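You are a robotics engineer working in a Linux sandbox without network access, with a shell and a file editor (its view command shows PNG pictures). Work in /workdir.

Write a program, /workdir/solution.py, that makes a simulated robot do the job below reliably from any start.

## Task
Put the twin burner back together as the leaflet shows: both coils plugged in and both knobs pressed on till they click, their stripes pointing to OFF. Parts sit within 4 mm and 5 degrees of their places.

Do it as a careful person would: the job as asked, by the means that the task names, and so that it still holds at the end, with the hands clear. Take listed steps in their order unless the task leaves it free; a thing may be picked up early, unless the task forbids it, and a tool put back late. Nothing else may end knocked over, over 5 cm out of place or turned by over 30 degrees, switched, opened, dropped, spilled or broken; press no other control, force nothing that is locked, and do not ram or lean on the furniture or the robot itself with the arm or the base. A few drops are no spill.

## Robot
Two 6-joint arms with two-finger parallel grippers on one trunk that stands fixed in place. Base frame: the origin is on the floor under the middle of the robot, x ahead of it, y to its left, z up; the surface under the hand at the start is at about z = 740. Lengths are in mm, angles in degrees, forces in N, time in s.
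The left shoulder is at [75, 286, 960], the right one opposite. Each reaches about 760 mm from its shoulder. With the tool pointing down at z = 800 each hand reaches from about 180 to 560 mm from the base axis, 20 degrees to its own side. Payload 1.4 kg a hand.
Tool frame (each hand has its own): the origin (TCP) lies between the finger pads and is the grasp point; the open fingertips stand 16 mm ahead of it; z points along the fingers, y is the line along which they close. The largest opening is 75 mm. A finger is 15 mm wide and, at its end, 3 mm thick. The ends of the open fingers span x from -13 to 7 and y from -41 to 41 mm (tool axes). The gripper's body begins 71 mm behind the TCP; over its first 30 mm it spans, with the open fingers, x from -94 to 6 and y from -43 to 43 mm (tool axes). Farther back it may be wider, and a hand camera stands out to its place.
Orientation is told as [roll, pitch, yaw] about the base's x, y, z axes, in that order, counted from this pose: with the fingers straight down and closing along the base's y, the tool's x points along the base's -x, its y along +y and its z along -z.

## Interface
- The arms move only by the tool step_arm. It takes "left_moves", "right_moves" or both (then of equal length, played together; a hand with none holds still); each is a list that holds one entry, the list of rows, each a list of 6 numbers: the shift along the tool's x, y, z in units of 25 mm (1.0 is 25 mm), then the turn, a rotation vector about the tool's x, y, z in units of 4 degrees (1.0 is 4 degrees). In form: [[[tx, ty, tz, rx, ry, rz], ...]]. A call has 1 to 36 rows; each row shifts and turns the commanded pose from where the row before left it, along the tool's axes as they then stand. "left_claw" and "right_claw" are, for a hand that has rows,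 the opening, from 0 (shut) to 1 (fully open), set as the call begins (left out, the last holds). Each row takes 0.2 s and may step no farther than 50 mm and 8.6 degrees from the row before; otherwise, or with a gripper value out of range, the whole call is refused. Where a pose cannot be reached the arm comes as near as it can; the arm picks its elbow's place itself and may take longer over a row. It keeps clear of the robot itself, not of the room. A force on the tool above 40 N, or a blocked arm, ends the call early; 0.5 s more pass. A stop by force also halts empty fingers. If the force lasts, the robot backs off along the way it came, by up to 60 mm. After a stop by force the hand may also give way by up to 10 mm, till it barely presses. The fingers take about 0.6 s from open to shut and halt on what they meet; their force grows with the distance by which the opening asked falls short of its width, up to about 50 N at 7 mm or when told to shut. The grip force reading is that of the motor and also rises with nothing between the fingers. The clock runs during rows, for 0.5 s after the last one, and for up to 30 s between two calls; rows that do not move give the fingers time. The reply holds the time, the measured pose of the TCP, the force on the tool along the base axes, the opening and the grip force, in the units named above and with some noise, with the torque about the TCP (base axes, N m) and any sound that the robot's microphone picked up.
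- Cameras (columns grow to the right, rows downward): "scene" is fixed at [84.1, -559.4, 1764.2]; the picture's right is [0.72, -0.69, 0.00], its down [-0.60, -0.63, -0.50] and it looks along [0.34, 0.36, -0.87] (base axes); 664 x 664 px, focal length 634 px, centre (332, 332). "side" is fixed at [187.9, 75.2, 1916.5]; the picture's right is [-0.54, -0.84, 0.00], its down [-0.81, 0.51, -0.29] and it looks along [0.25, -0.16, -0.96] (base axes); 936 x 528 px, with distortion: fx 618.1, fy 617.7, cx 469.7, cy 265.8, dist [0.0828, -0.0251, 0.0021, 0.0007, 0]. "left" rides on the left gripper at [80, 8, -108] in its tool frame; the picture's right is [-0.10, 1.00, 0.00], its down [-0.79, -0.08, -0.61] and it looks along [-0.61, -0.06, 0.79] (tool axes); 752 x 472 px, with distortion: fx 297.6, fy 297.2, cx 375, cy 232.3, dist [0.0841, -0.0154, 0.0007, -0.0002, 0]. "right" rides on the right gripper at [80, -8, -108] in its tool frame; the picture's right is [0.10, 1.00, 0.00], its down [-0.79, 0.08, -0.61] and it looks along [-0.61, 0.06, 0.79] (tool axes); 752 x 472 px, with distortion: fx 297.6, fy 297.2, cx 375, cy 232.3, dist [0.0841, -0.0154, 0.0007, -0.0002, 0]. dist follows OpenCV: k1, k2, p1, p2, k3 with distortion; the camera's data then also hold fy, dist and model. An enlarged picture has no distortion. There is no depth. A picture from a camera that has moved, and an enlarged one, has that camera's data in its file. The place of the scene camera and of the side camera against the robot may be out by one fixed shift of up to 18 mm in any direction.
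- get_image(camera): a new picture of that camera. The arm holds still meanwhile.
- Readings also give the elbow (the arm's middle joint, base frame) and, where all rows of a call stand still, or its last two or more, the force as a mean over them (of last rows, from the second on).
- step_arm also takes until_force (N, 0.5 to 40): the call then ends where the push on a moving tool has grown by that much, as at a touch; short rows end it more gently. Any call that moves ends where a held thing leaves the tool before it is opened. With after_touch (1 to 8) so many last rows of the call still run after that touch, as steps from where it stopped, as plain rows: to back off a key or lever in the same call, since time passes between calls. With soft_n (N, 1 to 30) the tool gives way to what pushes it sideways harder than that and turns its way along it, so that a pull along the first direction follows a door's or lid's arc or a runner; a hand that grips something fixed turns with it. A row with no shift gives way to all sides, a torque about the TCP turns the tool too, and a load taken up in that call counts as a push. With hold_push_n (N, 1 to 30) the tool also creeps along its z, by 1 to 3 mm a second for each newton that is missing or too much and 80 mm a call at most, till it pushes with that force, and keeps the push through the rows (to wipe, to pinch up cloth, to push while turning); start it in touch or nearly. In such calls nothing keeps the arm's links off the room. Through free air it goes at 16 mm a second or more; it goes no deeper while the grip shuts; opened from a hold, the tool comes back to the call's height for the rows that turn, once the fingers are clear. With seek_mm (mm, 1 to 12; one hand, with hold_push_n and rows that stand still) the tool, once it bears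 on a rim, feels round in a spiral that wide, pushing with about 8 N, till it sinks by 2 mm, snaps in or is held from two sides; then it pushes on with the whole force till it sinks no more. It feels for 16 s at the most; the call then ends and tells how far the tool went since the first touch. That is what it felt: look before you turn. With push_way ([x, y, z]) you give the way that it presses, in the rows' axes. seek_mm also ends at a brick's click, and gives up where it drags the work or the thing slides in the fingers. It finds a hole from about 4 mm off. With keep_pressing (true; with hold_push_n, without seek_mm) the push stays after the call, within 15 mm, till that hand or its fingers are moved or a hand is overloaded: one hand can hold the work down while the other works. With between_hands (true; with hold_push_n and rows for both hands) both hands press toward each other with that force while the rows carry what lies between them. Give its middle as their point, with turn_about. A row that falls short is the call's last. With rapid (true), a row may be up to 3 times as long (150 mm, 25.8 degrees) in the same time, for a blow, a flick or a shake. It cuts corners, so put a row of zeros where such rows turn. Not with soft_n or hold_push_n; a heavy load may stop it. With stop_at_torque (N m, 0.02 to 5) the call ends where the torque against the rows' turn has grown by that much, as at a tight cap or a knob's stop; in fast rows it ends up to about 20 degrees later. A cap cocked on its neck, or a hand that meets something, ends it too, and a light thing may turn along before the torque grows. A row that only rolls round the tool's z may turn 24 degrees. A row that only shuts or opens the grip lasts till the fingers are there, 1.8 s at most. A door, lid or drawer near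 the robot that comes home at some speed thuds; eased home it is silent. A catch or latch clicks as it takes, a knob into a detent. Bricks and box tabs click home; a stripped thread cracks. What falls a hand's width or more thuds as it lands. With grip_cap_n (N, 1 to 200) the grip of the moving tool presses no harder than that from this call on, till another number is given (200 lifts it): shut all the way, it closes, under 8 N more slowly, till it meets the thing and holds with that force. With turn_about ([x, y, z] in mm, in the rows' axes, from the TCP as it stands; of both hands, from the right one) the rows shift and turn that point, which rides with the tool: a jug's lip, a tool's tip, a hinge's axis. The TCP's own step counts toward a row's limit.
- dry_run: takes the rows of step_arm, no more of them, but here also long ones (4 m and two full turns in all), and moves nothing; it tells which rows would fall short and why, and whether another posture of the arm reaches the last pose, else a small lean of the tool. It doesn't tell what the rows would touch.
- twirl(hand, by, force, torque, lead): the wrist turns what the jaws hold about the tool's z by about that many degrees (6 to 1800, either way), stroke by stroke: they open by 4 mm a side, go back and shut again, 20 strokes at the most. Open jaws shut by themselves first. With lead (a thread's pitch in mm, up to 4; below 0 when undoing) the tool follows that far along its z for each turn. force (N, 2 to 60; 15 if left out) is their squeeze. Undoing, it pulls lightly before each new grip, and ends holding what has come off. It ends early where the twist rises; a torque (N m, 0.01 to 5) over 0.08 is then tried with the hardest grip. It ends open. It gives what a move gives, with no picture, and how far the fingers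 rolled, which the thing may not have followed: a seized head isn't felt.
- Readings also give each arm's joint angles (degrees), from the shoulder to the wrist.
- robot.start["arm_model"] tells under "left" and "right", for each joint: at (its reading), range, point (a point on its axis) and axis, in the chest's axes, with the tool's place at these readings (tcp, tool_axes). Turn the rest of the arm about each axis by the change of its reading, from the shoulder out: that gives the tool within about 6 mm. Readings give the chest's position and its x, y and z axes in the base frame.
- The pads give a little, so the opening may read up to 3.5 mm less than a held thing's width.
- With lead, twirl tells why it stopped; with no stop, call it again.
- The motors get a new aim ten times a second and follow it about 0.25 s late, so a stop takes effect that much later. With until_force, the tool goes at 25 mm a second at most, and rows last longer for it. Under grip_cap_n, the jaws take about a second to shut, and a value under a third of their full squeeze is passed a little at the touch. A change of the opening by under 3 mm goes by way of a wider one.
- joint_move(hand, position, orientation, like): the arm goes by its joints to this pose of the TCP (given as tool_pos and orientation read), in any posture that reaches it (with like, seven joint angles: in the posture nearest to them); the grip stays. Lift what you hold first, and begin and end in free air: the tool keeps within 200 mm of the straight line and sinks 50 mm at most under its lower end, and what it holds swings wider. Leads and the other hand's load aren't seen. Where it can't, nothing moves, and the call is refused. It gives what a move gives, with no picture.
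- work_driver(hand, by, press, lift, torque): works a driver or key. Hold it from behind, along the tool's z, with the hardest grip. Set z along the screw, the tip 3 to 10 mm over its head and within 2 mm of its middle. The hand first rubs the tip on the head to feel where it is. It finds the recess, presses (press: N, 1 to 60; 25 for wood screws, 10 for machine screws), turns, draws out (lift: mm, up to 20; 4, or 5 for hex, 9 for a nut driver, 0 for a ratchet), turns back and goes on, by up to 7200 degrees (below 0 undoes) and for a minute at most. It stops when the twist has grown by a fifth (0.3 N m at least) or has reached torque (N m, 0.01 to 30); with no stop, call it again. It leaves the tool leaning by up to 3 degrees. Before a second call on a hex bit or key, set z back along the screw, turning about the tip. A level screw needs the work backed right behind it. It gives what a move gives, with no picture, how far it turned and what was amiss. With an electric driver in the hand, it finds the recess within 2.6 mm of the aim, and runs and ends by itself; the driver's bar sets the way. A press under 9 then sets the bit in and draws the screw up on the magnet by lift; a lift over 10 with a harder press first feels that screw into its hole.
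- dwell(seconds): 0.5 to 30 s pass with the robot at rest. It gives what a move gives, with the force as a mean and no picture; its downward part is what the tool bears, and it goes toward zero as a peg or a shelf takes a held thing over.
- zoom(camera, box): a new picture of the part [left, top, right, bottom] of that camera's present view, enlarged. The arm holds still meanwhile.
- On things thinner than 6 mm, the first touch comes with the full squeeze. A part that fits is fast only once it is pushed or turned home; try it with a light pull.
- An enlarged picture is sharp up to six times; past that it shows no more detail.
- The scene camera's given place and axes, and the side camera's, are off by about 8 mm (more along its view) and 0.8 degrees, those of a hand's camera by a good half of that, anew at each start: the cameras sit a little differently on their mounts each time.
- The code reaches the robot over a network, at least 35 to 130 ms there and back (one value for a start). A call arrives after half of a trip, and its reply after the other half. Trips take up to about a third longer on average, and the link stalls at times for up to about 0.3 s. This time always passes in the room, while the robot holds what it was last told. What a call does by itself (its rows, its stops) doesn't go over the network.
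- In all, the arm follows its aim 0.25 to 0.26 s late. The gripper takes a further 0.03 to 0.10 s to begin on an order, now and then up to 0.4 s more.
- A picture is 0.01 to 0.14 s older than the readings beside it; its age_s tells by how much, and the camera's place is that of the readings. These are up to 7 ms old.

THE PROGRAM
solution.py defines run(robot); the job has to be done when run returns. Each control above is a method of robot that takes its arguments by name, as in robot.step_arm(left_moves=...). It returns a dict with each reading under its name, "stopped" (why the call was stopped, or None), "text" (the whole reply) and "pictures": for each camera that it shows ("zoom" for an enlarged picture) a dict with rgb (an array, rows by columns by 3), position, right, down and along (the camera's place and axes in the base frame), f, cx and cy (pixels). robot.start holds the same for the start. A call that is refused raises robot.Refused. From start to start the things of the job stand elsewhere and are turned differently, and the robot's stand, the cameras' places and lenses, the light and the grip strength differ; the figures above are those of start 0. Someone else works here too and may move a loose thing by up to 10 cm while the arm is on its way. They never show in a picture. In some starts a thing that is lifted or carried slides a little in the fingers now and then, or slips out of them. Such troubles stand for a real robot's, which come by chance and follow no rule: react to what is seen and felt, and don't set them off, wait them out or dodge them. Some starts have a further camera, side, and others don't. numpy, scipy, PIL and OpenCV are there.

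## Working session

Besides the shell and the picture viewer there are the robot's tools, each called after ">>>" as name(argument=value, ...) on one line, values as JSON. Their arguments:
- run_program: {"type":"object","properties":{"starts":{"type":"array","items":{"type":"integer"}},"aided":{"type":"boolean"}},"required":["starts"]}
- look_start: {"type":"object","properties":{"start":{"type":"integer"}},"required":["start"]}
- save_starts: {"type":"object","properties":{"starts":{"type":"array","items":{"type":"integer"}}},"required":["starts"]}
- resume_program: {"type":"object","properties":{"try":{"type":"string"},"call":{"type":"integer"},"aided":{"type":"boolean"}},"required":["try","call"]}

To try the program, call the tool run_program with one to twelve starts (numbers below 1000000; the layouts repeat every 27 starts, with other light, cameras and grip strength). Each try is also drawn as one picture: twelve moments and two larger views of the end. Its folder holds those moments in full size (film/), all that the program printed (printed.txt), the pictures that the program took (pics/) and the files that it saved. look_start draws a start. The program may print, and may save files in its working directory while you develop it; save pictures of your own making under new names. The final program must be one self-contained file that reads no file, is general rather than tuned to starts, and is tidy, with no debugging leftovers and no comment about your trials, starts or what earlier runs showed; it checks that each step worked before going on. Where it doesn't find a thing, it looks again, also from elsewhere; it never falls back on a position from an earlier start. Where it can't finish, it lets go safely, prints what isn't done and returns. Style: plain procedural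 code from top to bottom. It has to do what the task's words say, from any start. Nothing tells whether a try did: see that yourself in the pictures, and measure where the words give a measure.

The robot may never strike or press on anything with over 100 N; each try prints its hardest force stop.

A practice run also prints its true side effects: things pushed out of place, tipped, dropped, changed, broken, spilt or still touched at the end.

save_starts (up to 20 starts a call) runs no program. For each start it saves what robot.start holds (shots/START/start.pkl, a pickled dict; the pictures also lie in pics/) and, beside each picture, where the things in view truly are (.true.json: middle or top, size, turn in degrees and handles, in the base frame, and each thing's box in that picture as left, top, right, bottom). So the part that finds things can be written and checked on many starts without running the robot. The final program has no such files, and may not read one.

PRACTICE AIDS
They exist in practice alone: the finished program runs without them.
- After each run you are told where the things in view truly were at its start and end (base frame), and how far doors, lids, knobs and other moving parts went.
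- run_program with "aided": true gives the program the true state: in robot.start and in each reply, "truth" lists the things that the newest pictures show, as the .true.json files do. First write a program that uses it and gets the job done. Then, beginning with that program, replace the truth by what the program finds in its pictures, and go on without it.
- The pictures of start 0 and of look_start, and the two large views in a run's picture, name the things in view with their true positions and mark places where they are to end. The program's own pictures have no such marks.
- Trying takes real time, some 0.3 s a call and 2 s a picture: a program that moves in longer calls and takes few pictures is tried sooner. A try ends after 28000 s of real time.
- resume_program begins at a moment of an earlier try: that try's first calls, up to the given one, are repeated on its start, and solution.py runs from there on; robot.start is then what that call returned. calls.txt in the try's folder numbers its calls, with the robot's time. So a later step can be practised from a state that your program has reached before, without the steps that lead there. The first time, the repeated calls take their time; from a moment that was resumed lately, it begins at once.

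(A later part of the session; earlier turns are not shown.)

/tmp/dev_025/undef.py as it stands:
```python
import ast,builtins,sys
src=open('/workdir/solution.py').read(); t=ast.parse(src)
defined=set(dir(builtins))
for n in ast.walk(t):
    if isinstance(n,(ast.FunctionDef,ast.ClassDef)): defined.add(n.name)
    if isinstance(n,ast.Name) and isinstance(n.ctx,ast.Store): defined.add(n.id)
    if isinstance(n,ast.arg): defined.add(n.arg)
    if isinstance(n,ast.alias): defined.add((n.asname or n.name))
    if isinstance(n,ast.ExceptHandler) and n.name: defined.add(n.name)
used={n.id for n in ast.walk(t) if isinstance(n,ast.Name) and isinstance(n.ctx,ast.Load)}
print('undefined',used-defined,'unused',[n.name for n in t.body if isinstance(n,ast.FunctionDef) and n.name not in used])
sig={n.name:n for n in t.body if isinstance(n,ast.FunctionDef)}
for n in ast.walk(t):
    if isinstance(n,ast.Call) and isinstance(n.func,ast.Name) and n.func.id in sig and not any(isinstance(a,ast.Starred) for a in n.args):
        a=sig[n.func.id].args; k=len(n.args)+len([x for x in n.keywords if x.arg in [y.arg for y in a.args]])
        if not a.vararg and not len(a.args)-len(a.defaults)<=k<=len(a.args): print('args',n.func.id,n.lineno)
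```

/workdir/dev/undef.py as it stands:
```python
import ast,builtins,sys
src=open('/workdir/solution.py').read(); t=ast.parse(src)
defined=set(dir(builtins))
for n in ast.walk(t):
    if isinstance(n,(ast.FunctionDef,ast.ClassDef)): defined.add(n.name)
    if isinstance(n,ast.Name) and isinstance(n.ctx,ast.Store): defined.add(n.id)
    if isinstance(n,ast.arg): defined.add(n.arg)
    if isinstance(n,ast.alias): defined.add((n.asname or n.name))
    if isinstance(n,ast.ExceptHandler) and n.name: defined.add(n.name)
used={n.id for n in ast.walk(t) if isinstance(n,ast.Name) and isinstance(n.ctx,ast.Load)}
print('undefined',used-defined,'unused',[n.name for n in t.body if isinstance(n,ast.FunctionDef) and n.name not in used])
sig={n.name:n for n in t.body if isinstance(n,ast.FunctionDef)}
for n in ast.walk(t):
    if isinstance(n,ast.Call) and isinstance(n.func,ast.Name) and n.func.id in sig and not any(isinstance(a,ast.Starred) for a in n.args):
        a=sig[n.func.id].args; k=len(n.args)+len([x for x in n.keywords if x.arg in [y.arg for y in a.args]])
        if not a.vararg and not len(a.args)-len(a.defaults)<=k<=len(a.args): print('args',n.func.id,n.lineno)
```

>>> run_program(starts=[20,21,22,23,24,25,26,307,4250,90223,1363,515], aided=false)

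```text
start 20: the program ran to its end; ended at 547 s after 380 calls; force stops 0; side effects: none; picture: runs/027_start20/film.png
truly, at the start (base frame, mm): twin burner base middle [357.0, 60.0, 775.0], turned -90.0 degrees; drip bowl middle [330.0, 423.0, 759.0], turned 6.0 degrees; trim ring middle [595.0, 424.0, 751.0], turned 162.0 degrees; drip bowl middle [308.0, -318.0, 759.0], turned 154.0 degrees; trim ring middle [540.0, -373.0, 752.0], turned -164.0 degrees; heating coil middle [596.0, 187.0, 755.0], turned -90.0 degrees; heat knob middle [515.0, 64.0, 759.0], turned 165.0 degrees; heating coil middle [596.0, -67.0, 755.0], turned -90.0 degrees; heat knob middle [575.0, 69.0, 759.0], turned 104.0 degrees; green cutting board middle [419.0, -287.0, 744.0], turned -89.0 degrees; red cutting board middle [430.0, 385.0, 744.0], turned -90.0 degrees; yellow cutting board middle [600.0, 60.0, 744.0], turned -90.0 degrees
truly, at the end (base frame, mm): twin burner base middle [357.0, 60.0, 775.0], turned -90.0 degrees; drip bowl middle [356.0, 161.0, 789.0], turned -37.0 degrees; trim ring middle [356.0, 161.0, 802.0], turned 71.0 degrees; drip bowl middle [357.0, -41.0, 789.0], turned 170.0 degrees; trim ring middle [357.0, -40.0, 802.0], turned -165.0 degrees; heating coil middle [372.0, 160.0, 814.0], turned -90.0 degrees; heat knob middle [268.0, 91.0, 810.0], turned -88.0 degrees; heating coil middle [372.0, -40.0, 814.0], turned -90.0 degrees; heat knob middle [268.0, 29.0, 810.0], turned -91.0 degrees; red cutting board middle [431.0, 387.0, 744.0], turned -90.0 degrees; green cutting board middle [419.0, -286.0, 744.0], turned -89.0 degrees; grater crank middle [506.0, -545.0, 752.0], turned 162.0 degrees; grater housing middle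 [620.0, -560.0, 816.0], turned -90.0 degrees
The burner is together.

start 21: the program ran to its end; ended at 549 s after 401 calls; force stops 0; side effects: none; picture: runs/027_start21/film.png
truly, at the start (base frame, mm): twin burner base middle [307.0, -40.0, 775.0], turned -90.0 degrees; drip bowl middle [227.0, 380.0, 759.0], turned -35.0 degrees; trim ring middle [538.0, 322.0, 752.0], turned 174.0 degrees; drip bowl middle [242.0, -446.0, 759.0], turned 96.0 degrees; trim ring middle [530.0, -449.0, 751.0], turned -47.0 degrees; heating coil middle [546.0, 87.0, 755.0], turned -90.0 degrees; heat knob middle [495.0, -59.0, 759.0], turned -96.0 degrees; heating coil middle [546.0, -167.0, 755.0], turned -90.0 degrees; heat knob middle [633.0, -27.0, 759.0], turned 84.0 degrees; green cutting board middle [370.0, -397.0, 744.0], turned -90.0 degrees; red cutting board middle [378.0, 296.0, 744.0], turned -93.0 degrees; yellow cutting board middle [550.0, -40.0, 744.0], turned -90.0 degrees
truly, at the end (base frame, mm): twin burner base middle [307.0, -40.0, 775.0], turned -90.0 degrees; drip bowl middle [305.0, 59.0, 789.0], turned -110.0 degrees; trim ring middle [306.0, 59.0, 802.0], turned 172.0 degrees; drip bowl middle [306.0, -141.0, 789.0], turned 158.0 degrees; trim ring middle [307.0, -141.0, 802.0], turned -48.0 degrees; heating coil middle [322.0, 60.0, 814.0], turned -90.0 degrees; heat knob middle [218.0, -71.0, 810.0], turned -90.0 degrees; heating coil middle [322.0, -140.0, 814.0], turned -90.0 degrees; heat knob middle [218.0, -9.0, 810.0], turned -89.0 degrees; green cutting board middle [370.0, -397.0, 744.0], turned -90.0 degrees; red cutting board middle [376.0, 297.0, 744.0], turned -93.0 degrees; grater crank middle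 [456.0, -645.0, 752.0], turned 162.0 degrees; grater housing middle [570.0, -660.0, 816.0], turned -90.0 degrees
The burner is together.

start 22: the program ran to its end; ended at 587 s after 412 calls; force stops 0; side effects: none; picture: runs/027_start22/film.png
truly, at the start (base frame, mm): twin burner base middle [357.0, 10.0, 775.0], turned -90.0 degrees; drip bowl middle [306.0, 376.0, 759.0], turned -64.0 degrees; trim ring middle [560.0, 360.0, 752.0], turned 1.0 degrees; drip bowl middle [297.0, -408.0, 759.0], turned -6.0 degrees; trim ring middle [562.0, -357.0, 752.0], turned -55.0 degrees; heating coil middle [596.0, 137.0, 755.0], turned -90.0 degrees; heat knob middle [575.0, 10.0, 759.0], turned -125.0 degrees; heating coil middle [596.0, -117.0, 755.0], turned -90.0 degrees; heat knob middle [645.0, 10.0, 759.0], turned -55.0 degrees; green cutting board middle [405.0, -330.0, 744.0], turned -90.0 degrees; red cutting board middle [427.0, 339.0, 744.0], turned -90.0 degrees; yellow cutting board middle [600.0, 10.0, 744.0], turned -90.0 degrees
truly, at the end (base frame, mm): twin burner base middle [357.0, 10.0, 775.0], turned -90.0 degrees; drip bowl middle [356.0, 111.0, 789.0], turned -96.0 degrees; trim ring middle [357.0, 112.0, 802.0], turned 13.0 degrees; drip bowl middle [356.0, -91.0, 789.0], turned 37.0 degrees; trim ring middle [357.0, -90.0, 802.0], turned 4.0 degrees; heating coil middle [372.0, 110.0, 814.0], turned -90.0 degrees; heat knob middle [268.0, 41.0, 810.0], turned -89.0 degrees; heating coil middle [372.0, -90.0, 814.0], turned -90.0 degrees; heat knob middle [268.0, -21.0, 810.0], turned -91.0 degrees; green cutting board middle [405.0, -329.0, 744.0], turned -90.0 degrees; red cutting board middle [427.0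, 340.0, 744.0], turned -90.0 degrees; grater crank middle [506.0, -595.0, 752.0], turned 162.0 degrees; grater housing middle [620.0, -610.0, 816.0], turned -90.0 degrees
The burner is together.

start 23: the program ran to its end; ended at 538 s after 396 calls; force stops 0; side effects: none; picture: runs/027_start23/film.png
truly, at the start (base frame, mm): twin burner base middle [357.0, -40.0, 775.0], turned -90.0 degrees; drip bowl middle [273.0, 389.0, 759.0], turned -31.0 degrees; trim ring middle [546.0, 392.0, 751.0], turned -160.0 degrees; drip bowl middle [287.0, -442.0, 759.0], turned 2.0 degrees; trim ring middle [528.0, -457.0, 752.0], turned -61.0 degrees; heating coil middle [596.0, 87.0, 755.0], turned -90.0 degrees; heat knob middle [575.0, -40.0, 759.0], turned -125.0 degrees; heating coil middle [596.0, -167.0, 755.0], turned -90.0 degrees; heat knob middle [662.0, -59.0, 759.0], turned 169.0 degrees; green cutting board middle [423.0, -399.0, 744.0], turned -98.0 degrees; red cutting board middle [423.0, 306.0, 744.0], turned -88.0 degrees; yellow cutting board middle [600.0, -40.0, 744.0], turned -90.0 degrees
truly, at the end (base frame, mm): twin burner base middle [357.0, -40.0, 775.0], turned -90.0 degrees; drip bowl middle [356.0, 61.0, 789.0], turned -76.0 degrees; trim ring middle [357.0, 61.0, 802.0], turned -159.0 degrees; drip bowl middle [357.0, -140.0, 789.0], turned 45.0 degrees; trim ring middle [358.0, -141.0, 802.0], turned -67.0 degrees; heating coil middle [372.0, 60.0, 814.0], turned -90.0 degrees; heat knob middle [268.0, -71.0, 810.0], turned -89.0 degrees; heating coil middle [372.0, -140.0, 814.0], turned -90.0 degrees; heat knob middle [268.0, -9.0, 810.0], turned -91.0 degrees; green cutting board middle [424.0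, -400.0, 744.0], turned -98.0 degrees; red cutting board middle [423.0, 306.0, 744.0], turned -88.0 degrees; grater crank middle [506.0, -645.0, 752.0], turned 162.0 degrees; grater housing middle [620.0, -660.0, 816.0], turned -90.0 degrees
The burner is together.

start 24: the program ran to its end; ended at 522 s after 379 calls; force stops 0; side effects: none; picture: runs/027_start24/film.png
truly, at the start (base frame, mm): twin burner base middle [357.0, 10.0, 775.0], turned -90.0 degrees; drip bowl middle [287.0, 306.0, 759.0], turned 91.0 degrees; trim ring middle [520.0, 383.0, 752.0], turned 40.0 degrees; drip bowl middle [261.0, -326.0, 759.0], turned 77.0 degrees; trim ring middle [517.0, -417.0, 752.0], turned -171.0 degrees; heating coil middle [596.0, 137.0, 755.0], turned -90.0 degrees; heat knob middle [575.0, 10.0, 759.0], turned -125.0 degrees; heating coil middle [596.0, -117.0, 755.0], turned -90.0 degrees; heat knob middle [663.0, -4.0, 759.0], turned -160.0 degrees; red cutting board middle [403.0, 344.0, 744.0], turned -89.0 degrees; green cutting board middle [428.0, -330.0, 744.0], turned -89.0 degrees; yellow cutting board middle [600.0, 10.0, 744.0], turned -90.0 degrees
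truly, at the end (base frame, mm): twin burner base middle [357.0, 10.0, 775.0], turned -90.0 degrees; drip bowl middle [356.0, 109.0, 789.0], turned 74.0 degrees; trim ring middle [356.0, 109.0, 802.0], turned -7.0 degrees; drip bowl middle [356.0, -91.0, 789.0], turned 106.0 degrees; trim ring middle [357.0, -91.0, 802.0], turned -156.0 degrees; heating coil middle [372.0, 110.0, 814.0], turned -90.0 degrees; heat knob middle [268.0, 41.0, 810.0], turned -91.0 degrees; heating coil middle [372.0, -90.0, 814.0], turned -90.0 degrees; heat knob middle [268.0, -21.0, 810.0], turned -91.0 degrees; red cutting board middle [403.0, 345.0, 744.0], turned -88.0 degrees; green cutting board middle [429.0, -330.0, 744.0], turned -89.0 degrees; grater crank middle [506.0, -595.0, 752.0], turned 162.0 degrees; grater housing middle [620.0, -610.0, 816.0], turned -90.0 degrees
The burner is together.

start 25: the program ran to its end; ended at 594 s after 406 calls; force stops 0; side effects: none; picture: runs/027_start25/film.png
truly, at the start (base frame, mm): twin burner base middle [357.0, -40.0, 775.0], turned -90.0 degrees; drip bowl middle [296.0, 286.0, 759.0], turned -113.0 degrees; trim ring middle [548.0, 299.0, 752.0], turned -178.0 degrees; drip bowl middle [280.0, -482.0, 759.0], turned 120.0 degrees; trim ring middle [556.0, -429.0, 752.0], turned -30.0 degrees; heating coil middle [596.0, 87.0, 755.0], turned -90.0 degrees; heat knob middle [545.0, -34.0, 759.0], turned -170.0 degrees; heating coil middle [596.0, -167.0, 755.0], turned -90.0 degrees; heat knob middle [627.0, -59.0, 759.0], turned 4.0 degrees; red cutting board middle [427.0, 297.0, 744.0], turned -92.0 degrees; green cutting board middle [426.0, -417.0, 744.0], turned -95.0 degrees; yellow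 cutting board middle [600.0, -40.0, 744.0], turned -90.0 degrees
truly, at the end (base frame, mm): twin burner base middle [357.0, -40.0, 775.0], turned -90.0 degrees; drip bowl middle [356.0, 61.0, 789.0], turned -127.0 degrees; trim ring middle [357.0, 61.0, 802.0], turned -163.0 degrees; drip bowl middle [357.0, -141.0, 789.0], turned -179.0 degrees; trim ring middle [357.0, -140.0, 802.0], turned 46.0 degrees; heating coil middle [372.0, 60.0, 814.0], turned -90.0 degrees; heat knob middle [268.0, -71.0, 810.0], turned -90.0 degrees; heating coil middle [372.0, -140.0, 814.0], turned -90.0 degrees; heat knob middle [268.0, -9.0, 810.0], turned -89.0 degrees; green cutting board middle [428.0, -417.0, 744.0], turned -95.0 degrees; red cutting board middle [427.0, 297.0, 744.0], turned -92.0 degrees; grater crank middle [506.0, -645.0, 752.0], turned 162.0 degrees; grater housing middle [620.0, -660.0, 816.0], turned -90.0 degrees
The burner is together.

start 26: the program ran to its end; ended at 527 s after 373 calls; force stops 0; side effects: none; picture: runs/027_start26/film.png
truly, at the start (base frame, mm): twin burner base middle [357.0, -90.0, 775.0], turned -90.0 degrees; drip bowl middle [273.0, 236.0, 759.0], turned -23.0 degrees; trim ring middle [506.0, 340.0, 752.0], turned -83.0 degrees; drip bowl middle [307.0, -401.0, 759.0], turned 86.0 degrees; trim ring middle [550.0, -491.0, 752.0], turned 178.0 degrees; heating coil middle [596.0, 37.0, 755.0], turned -90.0 degrees; heat knob middle [553.0, -70.0, 759.0], turned -15.0 degrees; heating coil middle [596.0, -217.0, 755.0], turned -90.0 degrees; heat knob middle [645.0, -90.0, 759.0], turned -55.0 degrees; red cutting board middle [424.0, 246.0, 744.0], turned -90.0 degrees; green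 cutting board middle [413.0, -445.0, 744.0], turned -97.0 degrees; yellow cutting board middle [600.0, -90.0, 744.0], turned -90.0 degrees
truly, at the end (base frame, mm): twin burner base middle [357.0, -90.0, 775.0], turned -90.0 degrees; drip bowl middle [355.0, 9.0, 789.0], turned -22.0 degrees; trim ring middle [356.0, 8.0, 802.0], turned -97.0 degrees; drip bowl middle [356.0, -191.0, 789.0], turned 138.0 degrees; trim ring middle [357.0, -190.0, 802.0], turned 161.0 degrees; heating coil middle [372.0, 10.0, 814.0], turned -90.0 degrees; heat knob middle [268.0, -121.0, 810.0], turned -91.0 degrees; heating coil middle [372.0, -190.0, 814.0], turned -90.0 degrees; heat knob middle [268.0, -59.0, 810.0], turned -91.0 degrees; green cutting board middle [413.0, -446.0, 744.0], turned -97.0 degrees; red cutting board middle [424.0, 246.0, 744.0], turned -90.0 degrees; grater crank middle [506.0, -695.0, 752.0], turned 162.0 degrees
The burner is together.

start 307: the program ran to its end; ended at 590 s after 428 calls; force stops 0; side effects: none; picture: runs/027_start307/film.png
truly, at the start (base frame, mm): twin burner base middle [357.0, 60.0, 775.0], turned -90.0 degrees; drip bowl middle [273.0, 420.0, 759.0], turned 102.0 degrees; trim ring middle [509.0, 495.0, 752.0], turned -98.0 degrees; drip bowl middle [278.0, -325.0, 759.0], turned -149.0 degrees; trim ring middle [563.0, -370.0, 751.0], turned 72.0 degrees; heating coil middle [596.0, 187.0, 755.0], turned -90.0 degrees; heat knob middle [602.0, 76.0, 759.0], turned -71.0 degrees; heating coil middle [596.0, -67.0, 755.0], turned -90.0 degrees; heat knob middle [620.0, -234.0, 757.0], turned 170.0 degrees; red cutting board middle [403.0, 405.0, 744.0], turned -92.0 degrees;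 green cutting board middle [410.0, -313.0, 744.0], turned -93.0 degrees; yellow cutting board middle [600.0, 60.0, 744.0], turned -90.0 degrees
truly, at the end (base frame, mm): twin burner base middle [357.0, 60.0, 775.0], turned -90.0 degrees; drip bowl middle [356.0, 161.0, 789.0], turned 59.0 degrees; trim ring middle [357.0, 161.0, 802.0], turned -99.0 degrees; drip bowl middle [356.0, -39.0, 789.0], turned -135.0 degrees; trim ring middle [356.0, -40.0, 802.0], turned 42.0 degrees; heating coil middle [372.0, 160.0, 814.0], turned -90.0 degrees; heat knob middle [268.0, 91.0, 810.0], turned -91.0 degrees; heating coil middle [372.0, -40.0, 814.0], turned -90.0 degrees; heat knob middle [268.0, 29.0, 810.0], turned -89.0 degrees; red cutting board middle [403.0, 406.0, 744.0], turned -92.0 degrees; green cutting board middle [413.0, -313.0, 744.0], turned -92.0 degrees; grater crank middle [506.0, -545.0, 752.0], turned 162.0 degrees; grater housing middle [620.0, -560.0, 816.0], turned -90.0 degrees
The burner is together.

start 4250: the program ran to its end; ended at 587 s after 391 calls; force stops 0; side effects: none; picture: runs/027_start4250/film.png
truly, at the start (base frame, mm): twin burner base middle [307.0, 60.0, 775.0], turned -90.0 degrees; drip bowl middle [211.0, 469.0, 759.0], turned 88.0 degrees; trim ring middle [494.0, 429.0, 752.0], turned -70.0 degrees; drip bowl middle [231.0, -376.0, 759.0], turned -126.0 degrees; trim ring middle [456.0, -291.0, 752.0], turned -89.0 degrees; heating coil middle [546.0, 187.0, 755.0], turned -90.0 degrees; heat knob middle [603.0, -223.0, 751.0], turned 11.0 degrees; heating coil middle [546.0, -67.0, 755.0], turned -90.0 degrees; heat knob middle [595.0, 60.0, 759.0], turned -55.0 degrees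; green cutting board middle [363.0, -293.0, 744.0], turned -89.0 degrees; red cutting board middle [375.0, 399.0, 744.0], turned -91.0 degrees; yellow cutting board middle [550.0, 60.0, 744.0], turned -90.0 degrees
truly, at the end (base frame, mm): twin burner base middle [307.0, 60.0, 775.0], turned -90.0 degrees; drip bowl middle [306.0, 160.0, 789.0], turned 29.0 degrees; trim ring middle [306.0, 161.0, 802.0], turned -113.0 degrees; drip bowl middle [306.0, -39.0, 789.0], turned -83.0 degrees; trim ring middle [306.0, -40.0, 802.0], turned -71.0 degrees; heating coil middle [322.0, 160.0, 814.0], turned -90.0 degrees; heat knob middle [218.0, 29.0, 810.0], turned -89.0 degrees; heating coil middle [322.0, -40.0, 814.0], turned -90.0 degrees; heat knob middle [218.0, 91.0, 810.0], turned -90.0 degrees; red cutting board middle [379.0, 403.0, 744.0], turned -92.0 degrees; green cutting board middle [362.0, -289.0, 744.0], turned -88.0 degrees; grater crank middle [456.0, -545.0, 752.0], turned 162.0 degrees; grater housing middle [570.0, -560.0, 816.0], turned -90.0 degrees
The burner is together.

start 90223: the program ran to its end; ended at 698 s after 521 calls; force stops 0; side effects: none; picture: runs/027_start90223/film.png
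truly, at the start (base frame, mm): twin burner base middle [357.0, 60.0, 775.0], turned -90.0 degrees; drip bowl middle [312.0, 356.0, 759.0], turned 1.0 degrees; trim ring middle [583.0, 431.0, 752.0], turned 103.0 degrees; drip bowl middle [266.0, -276.0, 759.0], turned 81.0 degrees; trim ring middle [516.0, -374.0, 752.0], turned -161.0 degrees; heating coil middle [596.0, 187.0, 755.0], turned -90.0 degrees; heat knob middle [668.0, 46.0, 759.0], turned 151.0 degrees; heating coil middle [596.0, -67.0, 755.0], turned -90.0 degrees; heat knob middle [404.0, -202.0, 759.0], turned -179.0 degrees; red cutting board middle [430.0, 385.0, 744.0], turned -90.0 degrees; green cutting board middle [402.0, -293.0, 744.0], turned -89.0 degrees; yellow cutting board middle [600.0, 60.0, 744.0], turned -90.0 degrees
truly, at the end (base frame, mm): twin burner base middle [357.0, 60.0, 775.0], turned -90.0 degrees; drip bowl middle [356.0, 160.0, 789.0], turned -30.0 degrees; trim ring middle [357.0, 160.0, 802.0], turned 130.0 degrees; drip bowl middle [357.0, -41.0, 789.0], turned 83.0 degrees; trim ring middle [357.0, -41.0, 802.0], turned -174.0 degrees; heating coil middle [372.0, 160.0, 814.0], turned -90.0 degrees; heat knob middle [268.0, 91.0, 810.0], turned -89.0 degrees; heating coil middle [372.0, -40.0, 814.0], turned -90.0 degrees; heat knob middle [268.0, 29.0, 810.0], turned -93.0 degrees; red cutting board middle [430.0, 385.0, 744.0], turned -90.0 degrees; green cutting board middle [402.0, -293.0, 744.0], turned -89.0 degrees; grater crank middle [506.0, -545.0, 752.0], turned 162.0 degrees; grater housing middle [620.0, -560.0, 816.0], turned -90.0 degrees
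The burner is together.

start 1363: the program ran to its end; ended at 555 s after 398 calls; force stops 0; side effects: none; picture: runs/027_start1363/film.png
truly, at the start (base frame, mm): twin burner base middle [357.0, -40.0, 775.0], turned -90.0 degrees; drip bowl middle [308.0, 402.0, 759.0], turned 172.0 degrees; trim ring middle [578.0, 382.0, 751.0], turned -68.0 degrees; drip bowl middle [309.0, -444.0, 759.0], turned -74.0 degrees; trim ring middle [587.0, -466.0, 751.0], turned 85.0 degrees; heating coil middle [596.0, 87.0, 755.0], turned -90.0 degrees; heat knob middle [519.0, -40.0, 759.0], turned -28.0 degrees; heating coil middle [596.0, -167.0, 755.0], turned -90.0 degrees; heat knob middle [594.0, -66.0, 759.0], turned 4.0 degrees; red cutting board middle [435.0, 311.0, 744.0], turned -90.0 degrees; green cutting board middle [433.0, -402.0, 744.0], turned -95.0 degrees; yellow cutting board middle [600.0, -40.0, 744.0], turned -90.0 degrees
truly, at the end (base frame, mm): twin burner base middle [357.0, -40.0, 775.0], turned -90.0 degrees; drip bowl middle [357.0, 60.0, 789.0], turned 128.0 degrees; trim ring middle [356.0, 59.0, 802.0], turned -143.0 degrees; drip bowl middle [357.0, -139.0, 789.0], turned -27.0 degrees; trim ring middle [357.0, -139.0, 802.0], turned -171.0 degrees; heating coil middle [372.0, 60.0, 814.0], turned -90.0 degrees; heat knob middle [268.0, -71.0, 810.0], turned -91.0 degrees; heating coil middle [372.0, -140.0, 814.0], turned -90.0 degrees; heat knob middle [268.0, -9.0, 810.0], turned -91.0 degrees; green cutting board middle [436.0, -402.0, 744.0], turned -95.0 degrees; red cutting board middle [434.0, 311.0, 744.0], turned -90.0 degrees; grater crank middle [506.0, -645.0, 752.0], turned 162.0 degrees
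The burner is together.

start 515: the program ran to its end; ended at 559 s after 393 calls; force stops 0; side effects: none; picture: runs/027_start515/film.png
truly, at the start (base frame, mm): twin burner base middle [357.0, 10.0, 775.0], turned -90.0 degrees; drip bowl middle [250.0, 419.0, 759.0], turned 158.0 degrees; trim ring middle [501.0, 447.0, 752.0], turned 155.0 degrees; drip bowl middle [271.0, -387.0, 759.0], turned -113.0 degrees; trim ring middle [555.0, -429.0, 751.0], turned -110.0 degrees; heating coil middle [596.0, 137.0, 755.0], turned -90.0 degrees; heat knob middle [565.0, 29.0, 759.0], turned 41.0 degrees; heating coil middle [596.0, -117.0, 755.0], turned -90.0 degrees; heat knob middle [671.0, 34.0, 759.0], turned -5.0 degrees; red cutting board middle [399.0, 349.0, 744.0], turned -90.0 degrees; green cutting board middle [425.0, -344.0, 744.0], turned -95.0 degrees; yellow cutting board middle [600.0, 10.0, 744.0], turned -90.0 degrees
truly, at the end (base frame, mm): twin burner base middle [357.0, 10.0, 775.0], turned -90.0 degrees; drip bowl middle [357.0, 111.0, 789.0], turned 112.0 degrees; trim ring middle [358.0, 112.0, 802.0], turned 125.0 degrees; drip bowl middle [357.0, -90.0, 789.0], turned -69.0 degrees; trim ring middle [358.0, -90.0, 802.0], turned -111.0 degrees; heating coil middle [372.0, 110.0, 814.0], turned -90.0 degrees; heat knob middle [268.0, 41.0, 810.0], turned -91.0 degrees; heating coil middle [372.0, -90.0, 814.0], turned -90.0 degrees; heat knob middle [268.0, -21.0, 810.0], turned -91.0 degrees; red cutting board middle [400.0, 349.0, 744.0], turned -90.0 degrees; green cutting board middle [425.0, -344.0, 744.0], turned -95.0 degrees; grater crank middle [506.0, -595.0, 752.0], turned 162.0 degrees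; grater housing middle [620.0, -610.0, 816.0], turned -90.0 degrees
The burner is together.
```

```bash
cd /workdir/runs; ls 027_start20; sed -n 1,5p 027_start20/calls.txt | cut -c1-250; for d in 027_*; do echo "== $d $(wc -l < $d/calls.txt) joint_moves $(grep -c joint_move $d/calls.txt)"; grep -iE "stopped|thud|left the tool|crack" $d/calls.txt | cut -c1-200; done
```

```text
calls.txt
film
film.png
pics
printed.txt
solution.py
1 2.5 s step_arm
2 5.3 s step_arm
3 9.1 s step_arm
4 9.2 s get_image
5 12.0 s step_arm
== 027_start1363 398 joint_moves 0
== 027_start20 380 joint_moves 0
== 027_start21 401 joint_moves 4
== 027_start22 412 joint_moves 0
== 027_start23 396 joint_moves 2
== 027_start24 379 joint_moves 1
== 027_start25 406 joint_moves 2
== 027_start26 373 joint_moves 0
== 027_start307 428 joint_moves 0
== 027_start4250 391 joint_moves 0
== 027_start515 393 joint_moves 0
== 027_start90223 521 joint_moves 0
```

View /workdir/runs/027_start90223/film.png

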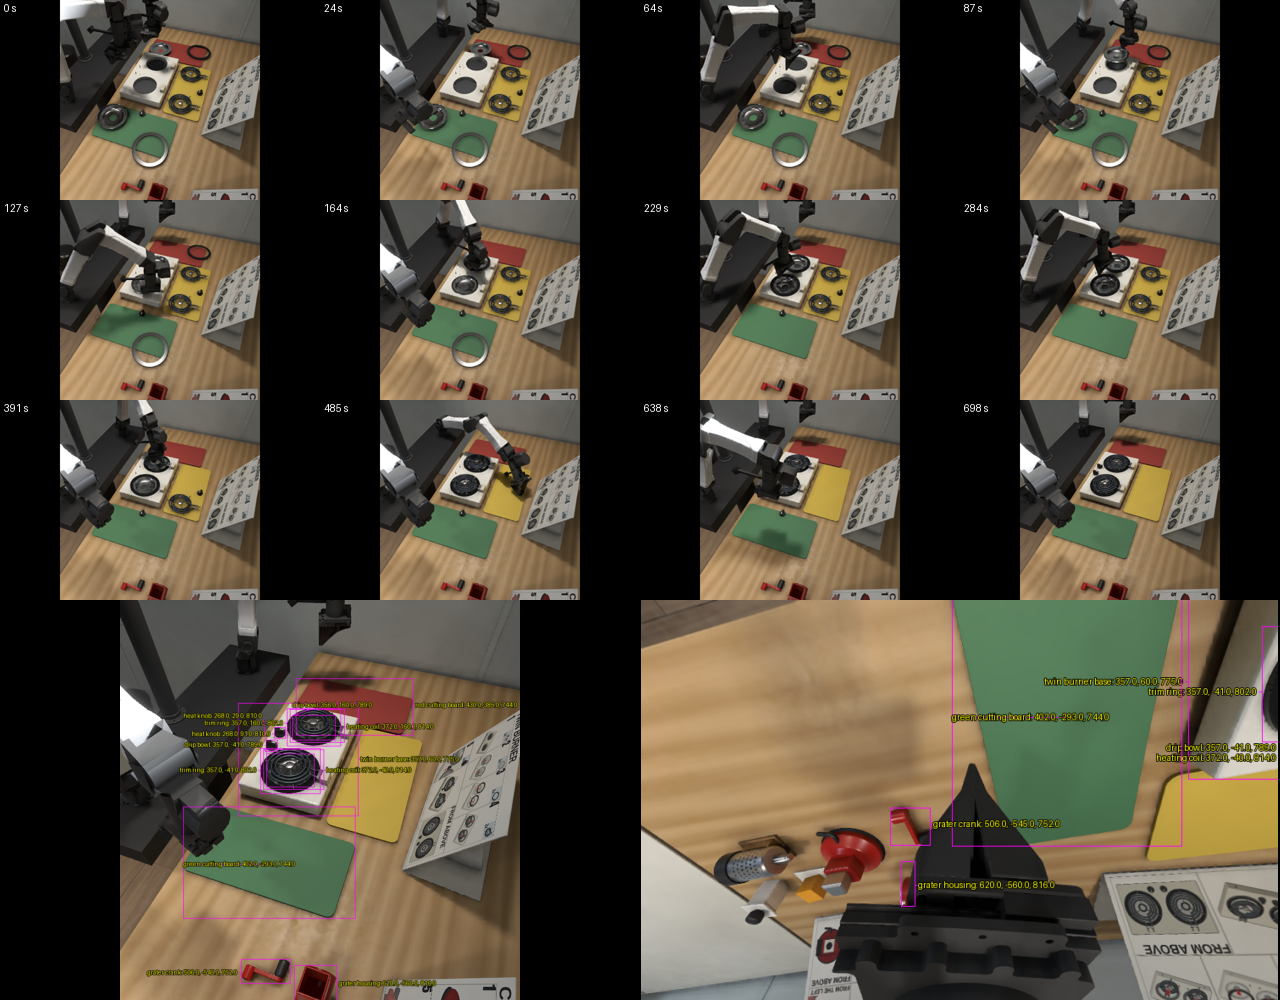

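```bash
cd /workdir/runs; for d in 027_start21 027_start23 027_start24 027_start25; do echo "== $d"; grep -B7 -A1 joint_move $d/calls.txt | tr '\n' ';' | sed 's/step_arm/S/g; s/get_image/I/g; s/--;/\n/g'; echo; done; ls 027_start21/pics | wc -l;  ls 027_start21/pics | head -8; ls 027_start21/pics | tail -4; cat 027_start21/pics/$(ls 027_start21/pics | grep json | tail -1)
```

```text
== 027_start21
97 155.8 s S;98 157.7 s S;99 157.8 s zoom;100 159.2 s S;101 160.2 s S;102 161.2 s S;103 162.2 s S;104 163.0 s joint_move;105 165.0 s S;
142 208.2 s S;143 209.8 s S;144 210.6 s S;145 212.9 s S;146 213.0 s I;147 213.1 s zoom;148 216.2 s S;149 217.0 s joint_move;150 219.6 s S;
190 267.9 s S;191 269.9 s S;192 270.0 s zoom;193 271.6 s S;194 272.8 s S;195 273.8 s S;196 274.8 s S;197 275.6 s joint_move;198 278.0 s S;
232 314.4 s S;233 316.0 s S;234 317.7 s S;235 320.9 s S;236 320.9 s I;237 321.1 s zoom;238 324.2 s S;239 325.0 s joint_move;240 328.6 s S;
== 027_start23
131 195.1 s S;132 197.1 s S;133 197.1 s zoom;134 198.6 s S;135 199.3 s S;136 200.3 s S;137 201.3 s S;138 202.1 s joint_move;139 204.3 s S;
162 231.1 s S;163 232.6 s S;164 234.4 s S;165 236.9 s S;166 236.9 s I;167 237.1 s zoom;168 239.8 s S;169 240.6 s joint_move;170 244.4 s S;
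== 027_start24
47 88.2 s S;48 88.2 s I;49 89.5 s S;50 90.6 s S;51 92.2 s S;52 93.9 s S;53 95.7 s S;54 96.5 s joint_move;55 98.9 s S;
== 027_start25
66 119.1 s S;67 119.3 s zoom;68 121.2 s S;69 124.2 s S;70 125.2 s S;71 126.2 s S;72 127.2 s S;73 128.1 s joint_move;74 130.2 s S;
94 156.0 s S;95 157.6 s S;96 159.4 s S;97 161.9 s S;98 162.1 s I;99 162.2 s zoom;100 165.0 s S;101 165.8 s joint_move;102 168.7 s S;
278
000_left.json
000_left.png
000_right.json
000_right.png
000_scene.json
000_scene.png
000_side.json
000_side.png
443_right.json
443_right.png
444_zoom.json
444_zoom.png
{"position": [206.4, -36.6, 1022.4], "right": [-0.9089, 0.4131, 0.0566], "down": [0.3933, 0.8043, 0.4454], "along": [0.1385, 0.4271, -0.8935], "f": 1120.0, "cx": 416.0, "cy": 628.0, "age_s": 0.031}
```

```bash
cd /workdir/dev; cat > pv.py <<'E'
import sys,glob,cv2,numpy as np
ims=[]
for spec in sys.argv[1:]:
    run,calls=spec.split(':'); d='/workdir/runs/'+run
    C=[int(l.split()[0]) for l in open(d+'/calls.txt') if l.split()[-1] in('get_image','zoom')]
    P=sorted(p for p in glob.glob(d+'/pics/*.png') if '/000_' not in p); assert len(C)==len(P),(len(C),len(P))
    for c in map(int,calls.split(',')):
        k=min(i for i,x in enumerate(C) if x>=c); im=cv2.resize(cv2.imread(P[k]),(470,295),interpolation=cv2.INTER_AREA)
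        im=(255*(im/255)**.75).astype(np.uint8); cv2.putText(im,'%s c%d'%(run[4:],C[k]),(4,16),0,.55,(0,255,255),2); ims.append(im)
while len(ims)%4: ims.append(0*ims[0])
cv2.imwrite('/tmp/v.png',np.vstack([np.hstack(ims[k:k+4]) for k in range(0,len(ims),4)]))
E
./py pv.py 027_start21:99,106,192,199 027_start23:133,140 027_start25:67,75 027_start24:42,46,48,56; sed -n 36,62p ../runs/027_start24/calls.txt | tr '\n' ';'
```

```text
36 73.3 s zoom;37 75.1 s step_arm;38 76.3 s step_arm;39 76.4 s zoom;40 78.2 s step_arm;41 80.8 s step_arm;42 80.8 s zoom;43 82.5 s step_arm;44 84.7 s step_arm;45 86.1 s step_arm;46 86.2 s get_image;47 88.2 s step_arm;48 88.2 s get_image;49 89.5 s step_arm;50 90.6 s step_arm;51 92.2 s step_arm;52 93.9 s step_arm;53 95.7 s step_arm;54 96.5 s joint_move;55 98.9 s step_arm;56 98.9 s get_image;57 99.0 s zoom;58 101.9 s step_arm;59 103.7 s step_arm;60 103.8 s get_image;61 104.0 s zoom;62 107.6 s step_arm;
```

View /tmp/v.png

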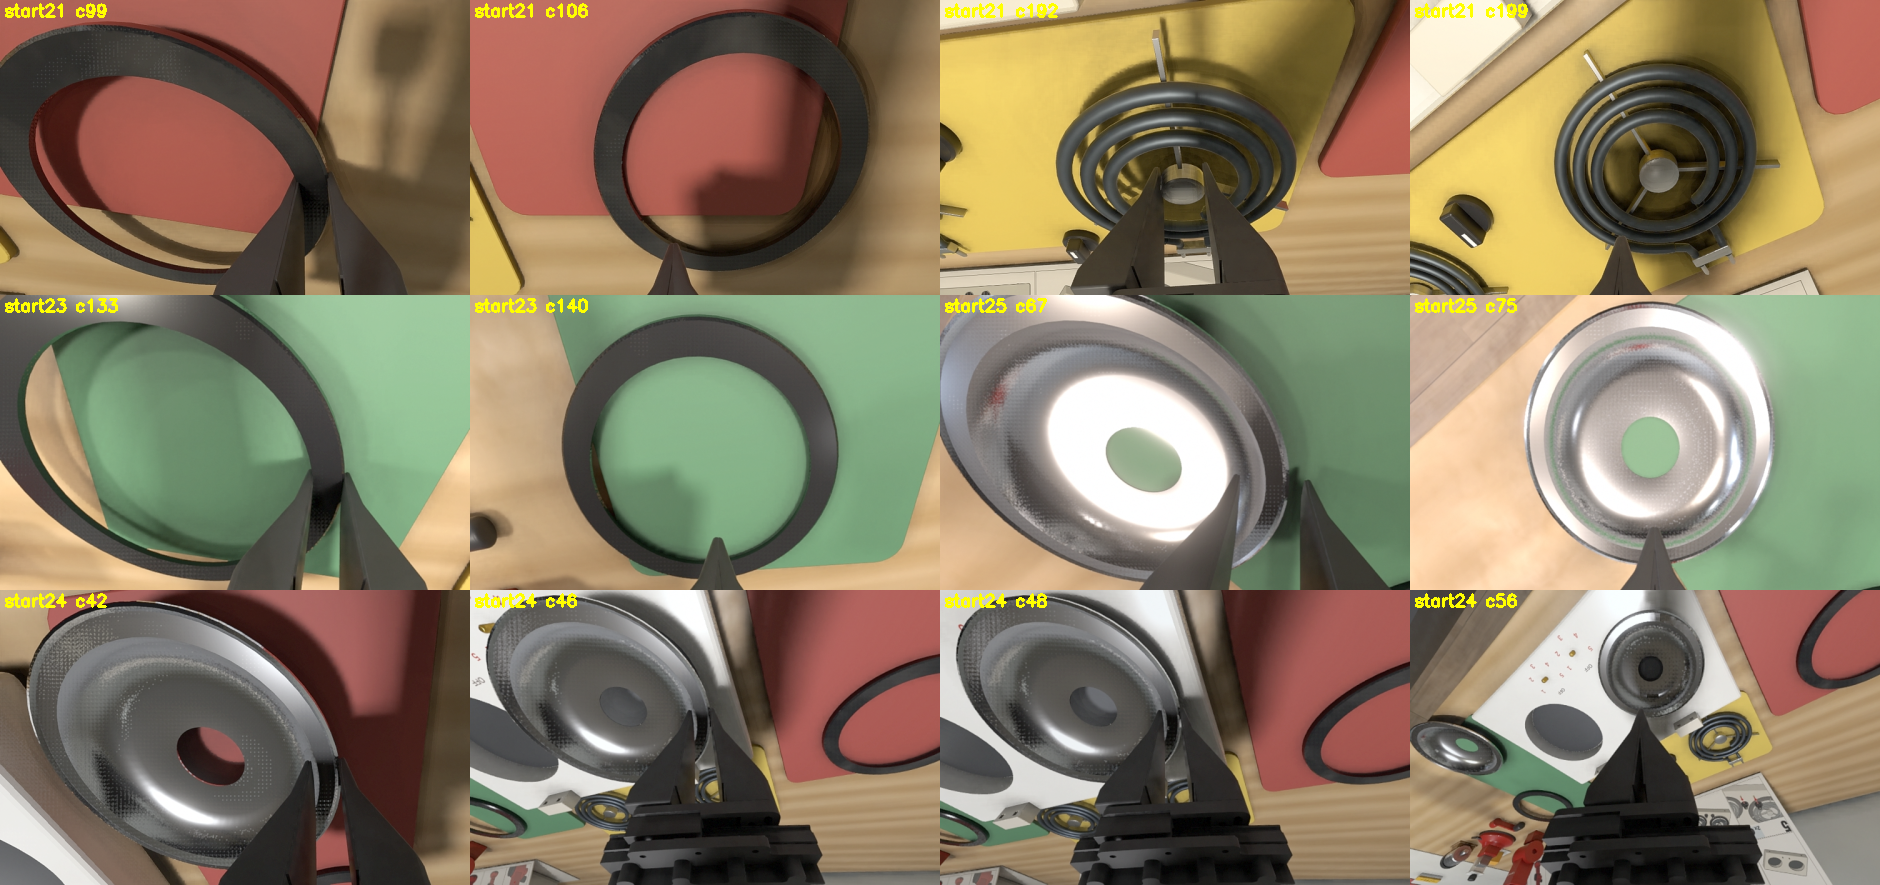

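```bash
cd /workdir && ls -la && wc -l solution.py && python3 -m py_compile solution.py && echo compiled && cat dev/final.sh && grep -n -i -E "truth|open\(|pickle|imwrite|\.save\(|debug|start [0-9]|trial|TODO" solution.py; ls -d */ ; ls tries 2>/dev/null | tail -30
```

```text
total 112
drwxr-xr-x   7 agent agent  4096 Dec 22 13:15 .
drwxr-xr-x  22 root  root   4096 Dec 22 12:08 ..
drwxr-xr-x   2 agent agent  4096 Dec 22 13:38 dev
drwxr-xr-x   2 agent agent  4096 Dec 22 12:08 pics
drwxr-xr-x 142 agent agent  4096 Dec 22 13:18 runs
drwxr-xr-x  25 agent agent  4096 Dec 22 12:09 shots
-rw-r--r--   1 agent agent 82271 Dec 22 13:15 solution.py
drwxr-xr-x   3 agent agent  4096 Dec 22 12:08 start0
1678 solution.py
compiled
#!/bin/bash
cd /workdir/dev; cat p[0-9]_*.py | grep -vE "^\s*(say|note)\(" > ../solution.py; ./py -m py_compile ../solution.py; rm -rf ../__pycache__; ./py undef.py
__pycache__/
dev/
pics/
runs/
shots/
start0/
```

```bash
cd /workdir && grep -n -E "^def |^class " solution.py | head -150; sed -n 1,60p solution.py
```

```text
15:class Failure(Exception):
21:def unit(v):
26:def frame(R=np.eye(3), p=(0, 0, 0)):
32:def inverse(T):
36:def apply(T, P):
40:def turn(v):
44:def turn_vector(R):
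50:def squared_up(columns):
55:def spin(yaw):
59:def pointing(yaw, lean=0.0, roll=0.0):
64:def yaw_of(T):
68:def tilt_of(T):
72:def wrap(angle):
76:def shifted(T, by):
80:def nudged(T, x, pivot):
85:def gap(A, B):
90:def between(A, B, share):
94:def least_squares(residuals, x, rounds=6):
114:def read_pose(reply, hand):
119:def camera_pose(picture):
123:def make_arm(robot, hand):
140:def make_arms(robot):
146:def chain(arm, q):
157:def torques(axes, points, weight, place, borne_by=6):
162:def own_torques(T, axes, points):
167:def true_chain(arm, q):
172:def leads(arm, q):
180:def tool_pose(arm, q=None):
184:def jacobian(axes, points, at):
188:def solve(arm, goal, q, kinematics=true_chain):
204:def bearing(arm, p):
209:def distance(arm, p):
213:def posture(arm, goal, margin=5.0):
227:def take_readings(arm, reply):
238:def rows_between(A, B):
246:def send(arm, rows, opening=None, **options):
259:def aim_at(arm, aim, **options):
264:def relax(arm):
269:def checked(reply):
275:def reset_aim(arm):
283:def play(arm, path, still=2, opening=None, free=True, **options):
306:def learn_lead(arm, before, wanted, way):
317:def eased(count):
322:def glide(arm, goal, step=12.0, **options):
332:def swing(arm, q_goal, floor=0.0, **options):
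347:def miss_of(arm, goal, point, weight):
351:def settle(arm, goal, point, weight, within, tries, free=True):
371:def set_opening(arm, opening, rows=4, **options):
377:def make_lens(picture):
382:def project(view, P):
394:def sample(image, u, mode=cv2.INTER_LINEAR):
398:def is_free(view, u):
402:def without(view, T, solids, margin=1.0):
417:def gripper_solids(width):
424:def make_view(arm, picture):
433:def look(arm):
437:def look_closely(arm, points):
447:def from_above(view, middle, half, mm=2.0):
466:def shades(rgb):
471:def edges(P, along, side, kind):
475:def rays(count):
480:def circle(centre, radius, sign, kind, count=72):
485:def segment(a, b, side, kind, count):
490:def tube(E, radius, eye, kind):
496:def rod(a, b, radius, eye, kind, count):
500:def drum(*profile):
504:def brick(xs, ys, zs):
508:def flattened(P, eye):
515:def clear_of(E, solids, eye, margin=0.4):
526:def outline(solid, eye, kind, count):
539:def finger_edges(width):
563:def block_edges(side):
576:def stem_edges(side, eye, count=6):
581:def deck_edges(eye):
591:def base_edges(eye, wells=(1, -1), stems=(1, -1)):
596:def bowl_edges(eye, kind=VIVID):
602:def ring_edges(eye, kind=VIVID):
607:def laid_ring_edges(eye):
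614:def hole_edges(eye):
618:def coil_solids():
623:def coil_marks(eye, kind):
641:def coil_edges(eye, kind=VIVID):
655:def knob_solids():
662:def stripe_edges():
668:def knob_edges(eye, kind=VIVID):
688:def edge_pixels(view, T, E):
697:def edge_candidates(view, u, normal, kind, reach):
717:def fit(model, views, guess, spread, reaches=(12, 6, 3), pivot=(0, 0, 0), start=None):
744:def slope_maps(rgb, free, blur):
762:def match(maps, u, normal, kind, span):
773:def peaks(score, count, apart):
782:def snap(model, view, guesses, span, count=1, blur=2.0, maps=None, apart=10):
802:def viewpoint(arm, target, away, twist=0.0, lean=-15, off=20.0):
814:def parking(arm):
818:def park(arm):
822:def measure_mount(arm, views):
834:def discover_base(view):
848:def sight_base(view, guess):
857:def fit_arms(arms, sightings, base):
874:def calibrate(cell):
913:def surround(kind, pose, margin):
917:def base_solids():
922:def round_spots(view, kind, middle, half, level=BOARD):
932:def dark_spots(view, middle, half, level=BOARD):
951:def coil_turn(view, pose, shade, reach):
961:def measure(view, kind, guess, spread, shade=VIVID, span=0, variants=None, pivot=None):
980:def measure_loose(view, kind, guess, spread, shade, span, variants=None):
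996:def is_good(found, kind):
1000:def table_view(cell, view):
1005:def on_burner(pose):
1009:def look_at_part(cell, arm, kind, pose, margin):
1015:def identify(cell, arm, kind, place):
1029:def parts_in_view(cell, arm, kind):
1041:def search(cell, first, kind):
1062:def take_turn(cell, arm):
1069:def travel(arm, q, hangs=20.0, **options):
1083:def go_and_view(cell, arm, place, away, **options):
1092:def drawn_in(arm, T, by):
1096:def within_reach(arm, T, elbow):
1105:def raised(arm, T, height):
1109:def reachable(arm, T):
1116:def grip_pose(yaw, lean, place, pad, lowest):
1123:def grips(arm, pose, style):
1147:def hand_for(pose, grip, style):
1153:def keeps_clear(cell, T):
1164:def strain(cell, arm, T, above=30):
1172:def choose_grip(cell, kind, pose, style, seats, least=np.inf):
1189:def refind(cell, arm, kind, pose, doubt, span=0):
1204:def pick(cell, arm, kind, pose, grip, style):
1238:def load_pose(arm):
1242:def measure_hold(arm, view, shade, doubt=1.0):
1259:def track_base(cell, views):
1274:def hull_of(kind):
1281:def lowest(kind, pose):
1285:def hanging(arm):
1290:def let_go(arm, opening, rise=35):
1296:def bare_spot(view, place, radius):
1310:def set_down(cell, arm, pose, grip):
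1334:def seat_of(cell, kind, side):
1342:def open_sides(cell, kind):
1346:def side_of(seat):
1350:def seats_for(cell, kind):
1359:def rests_for(places):
1365:def bring_nearer(cell, kind, pose):
1381:def fetch(cell, kind):
1397:def tool_goal(cell, arm, seat, offset):
1401:def off_seat(cell, arm, seat):
1405:def line_up(cell, arm, region=None):
1417:def bring(cell, arm, seat, stops):
1430:def push_home(cell, arm, seat, way):
"""Puts the twin burner together: drip bowls, trim rings, coils, knobs.

Things are found and measured by fitting their edges in the hand cameras' pictures.
Poses are 4 x 4 matrices in the robot's base frame, in mm.
"""
import itertools

import cv2
import numpy as np

TABLE, BOARD, DECK = 740.0, 748.0, 797.5
HANDS = ('left', 'right')


class Failure(Exception):
    """A step did not work."""


# ---------------------------------------------------------------- geometry

def unit(v):
    v = np.asarray(v, float)
    return v / (np.linalg.norm(v, axis=-1, keepdims=True) + 1e-12)


def frame(R=np.eye(3), p=(0, 0, 0)):
    T = np.eye(4)
    T[:3, :3], T[:3, 3] = R, p
    return T


def inverse(T):
    return frame(T[:3, :3].T, -T[:3, :3].T @ T[:3, 3])


def apply(T, P):
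    return np.asarray(P, float) @ T[:3, :3].T + T[:3, 3]


def turn(v):
    return cv2.Rodrigues(np.array(v, float))[0]


def turn_vector(R):
    v = np.array([R[2, 1] - R[1, 2], R[0, 2] - R[2, 0], R[1, 0] - R[0, 1]]) / 2
    sin, cos = np.linalg.norm(v), (np.trace(R) - 1) / 2
    return v * np.arctan2(sin, cos) / max(sin, 1e-12) if cos > -0.9 else cv2.Rodrigues(R)[0].ravel()


def squared_up(columns):
    u, _, vt = np.linalg.svd(np.array(columns, float).T)
    return u @ vt


def spin(yaw):
    return turn([0, 0, np.radians(yaw)])


def pointing(yaw, lean=0.0, roll=0.0):
    """Tool axes: fingers down, then leaning away from the hand's camera, which looks along yaw."""
```

```bash
cd /workdir && rm -rf __pycache__ && md5sum solution.py && ls runs | tail -14 && ls dev && python3 -c "
for s in [27027,29755,32484,35212,37940,40668,43396,46124,48852,51582,54311,57039]: print(s, s%27, end='; ')"
```

```text
6ec8dfc438eb821baa08765fcd8788ab  solution.py
026_start67501
026_start8105
027_start1363
027_start20
027_start21
027_start22
027_start23
027_start24
027_start25
027_start26
027_start307
027_start4250
027_start515
027_start90223
T.py
d0_log.py
e1.py
e2.py
e3.py
e4.py
e5.py
e6.py
e7.py
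ed.py
feas.py
final.sh
gather.py
kin.py
logw.py
mk.sh
models0.py
mont.py
mov0.py
p1_core.py
p2_see.py
p3_cal.py
p4_find.py
p5_hand.py
p6_job.py
pl.py
pv.py
py
res.py
sv.py
tb.py
tl.py
tools.py
tr.py
undef.py
vis.py
x0.py
x1.py
x2.py
27027 0; 29755 1; 32484 3; 35212 4; 37940 5; 40668 6; 43396 7; 46124 8; 48852 9; 51582 12; 54311 14; 57039 15; 
```

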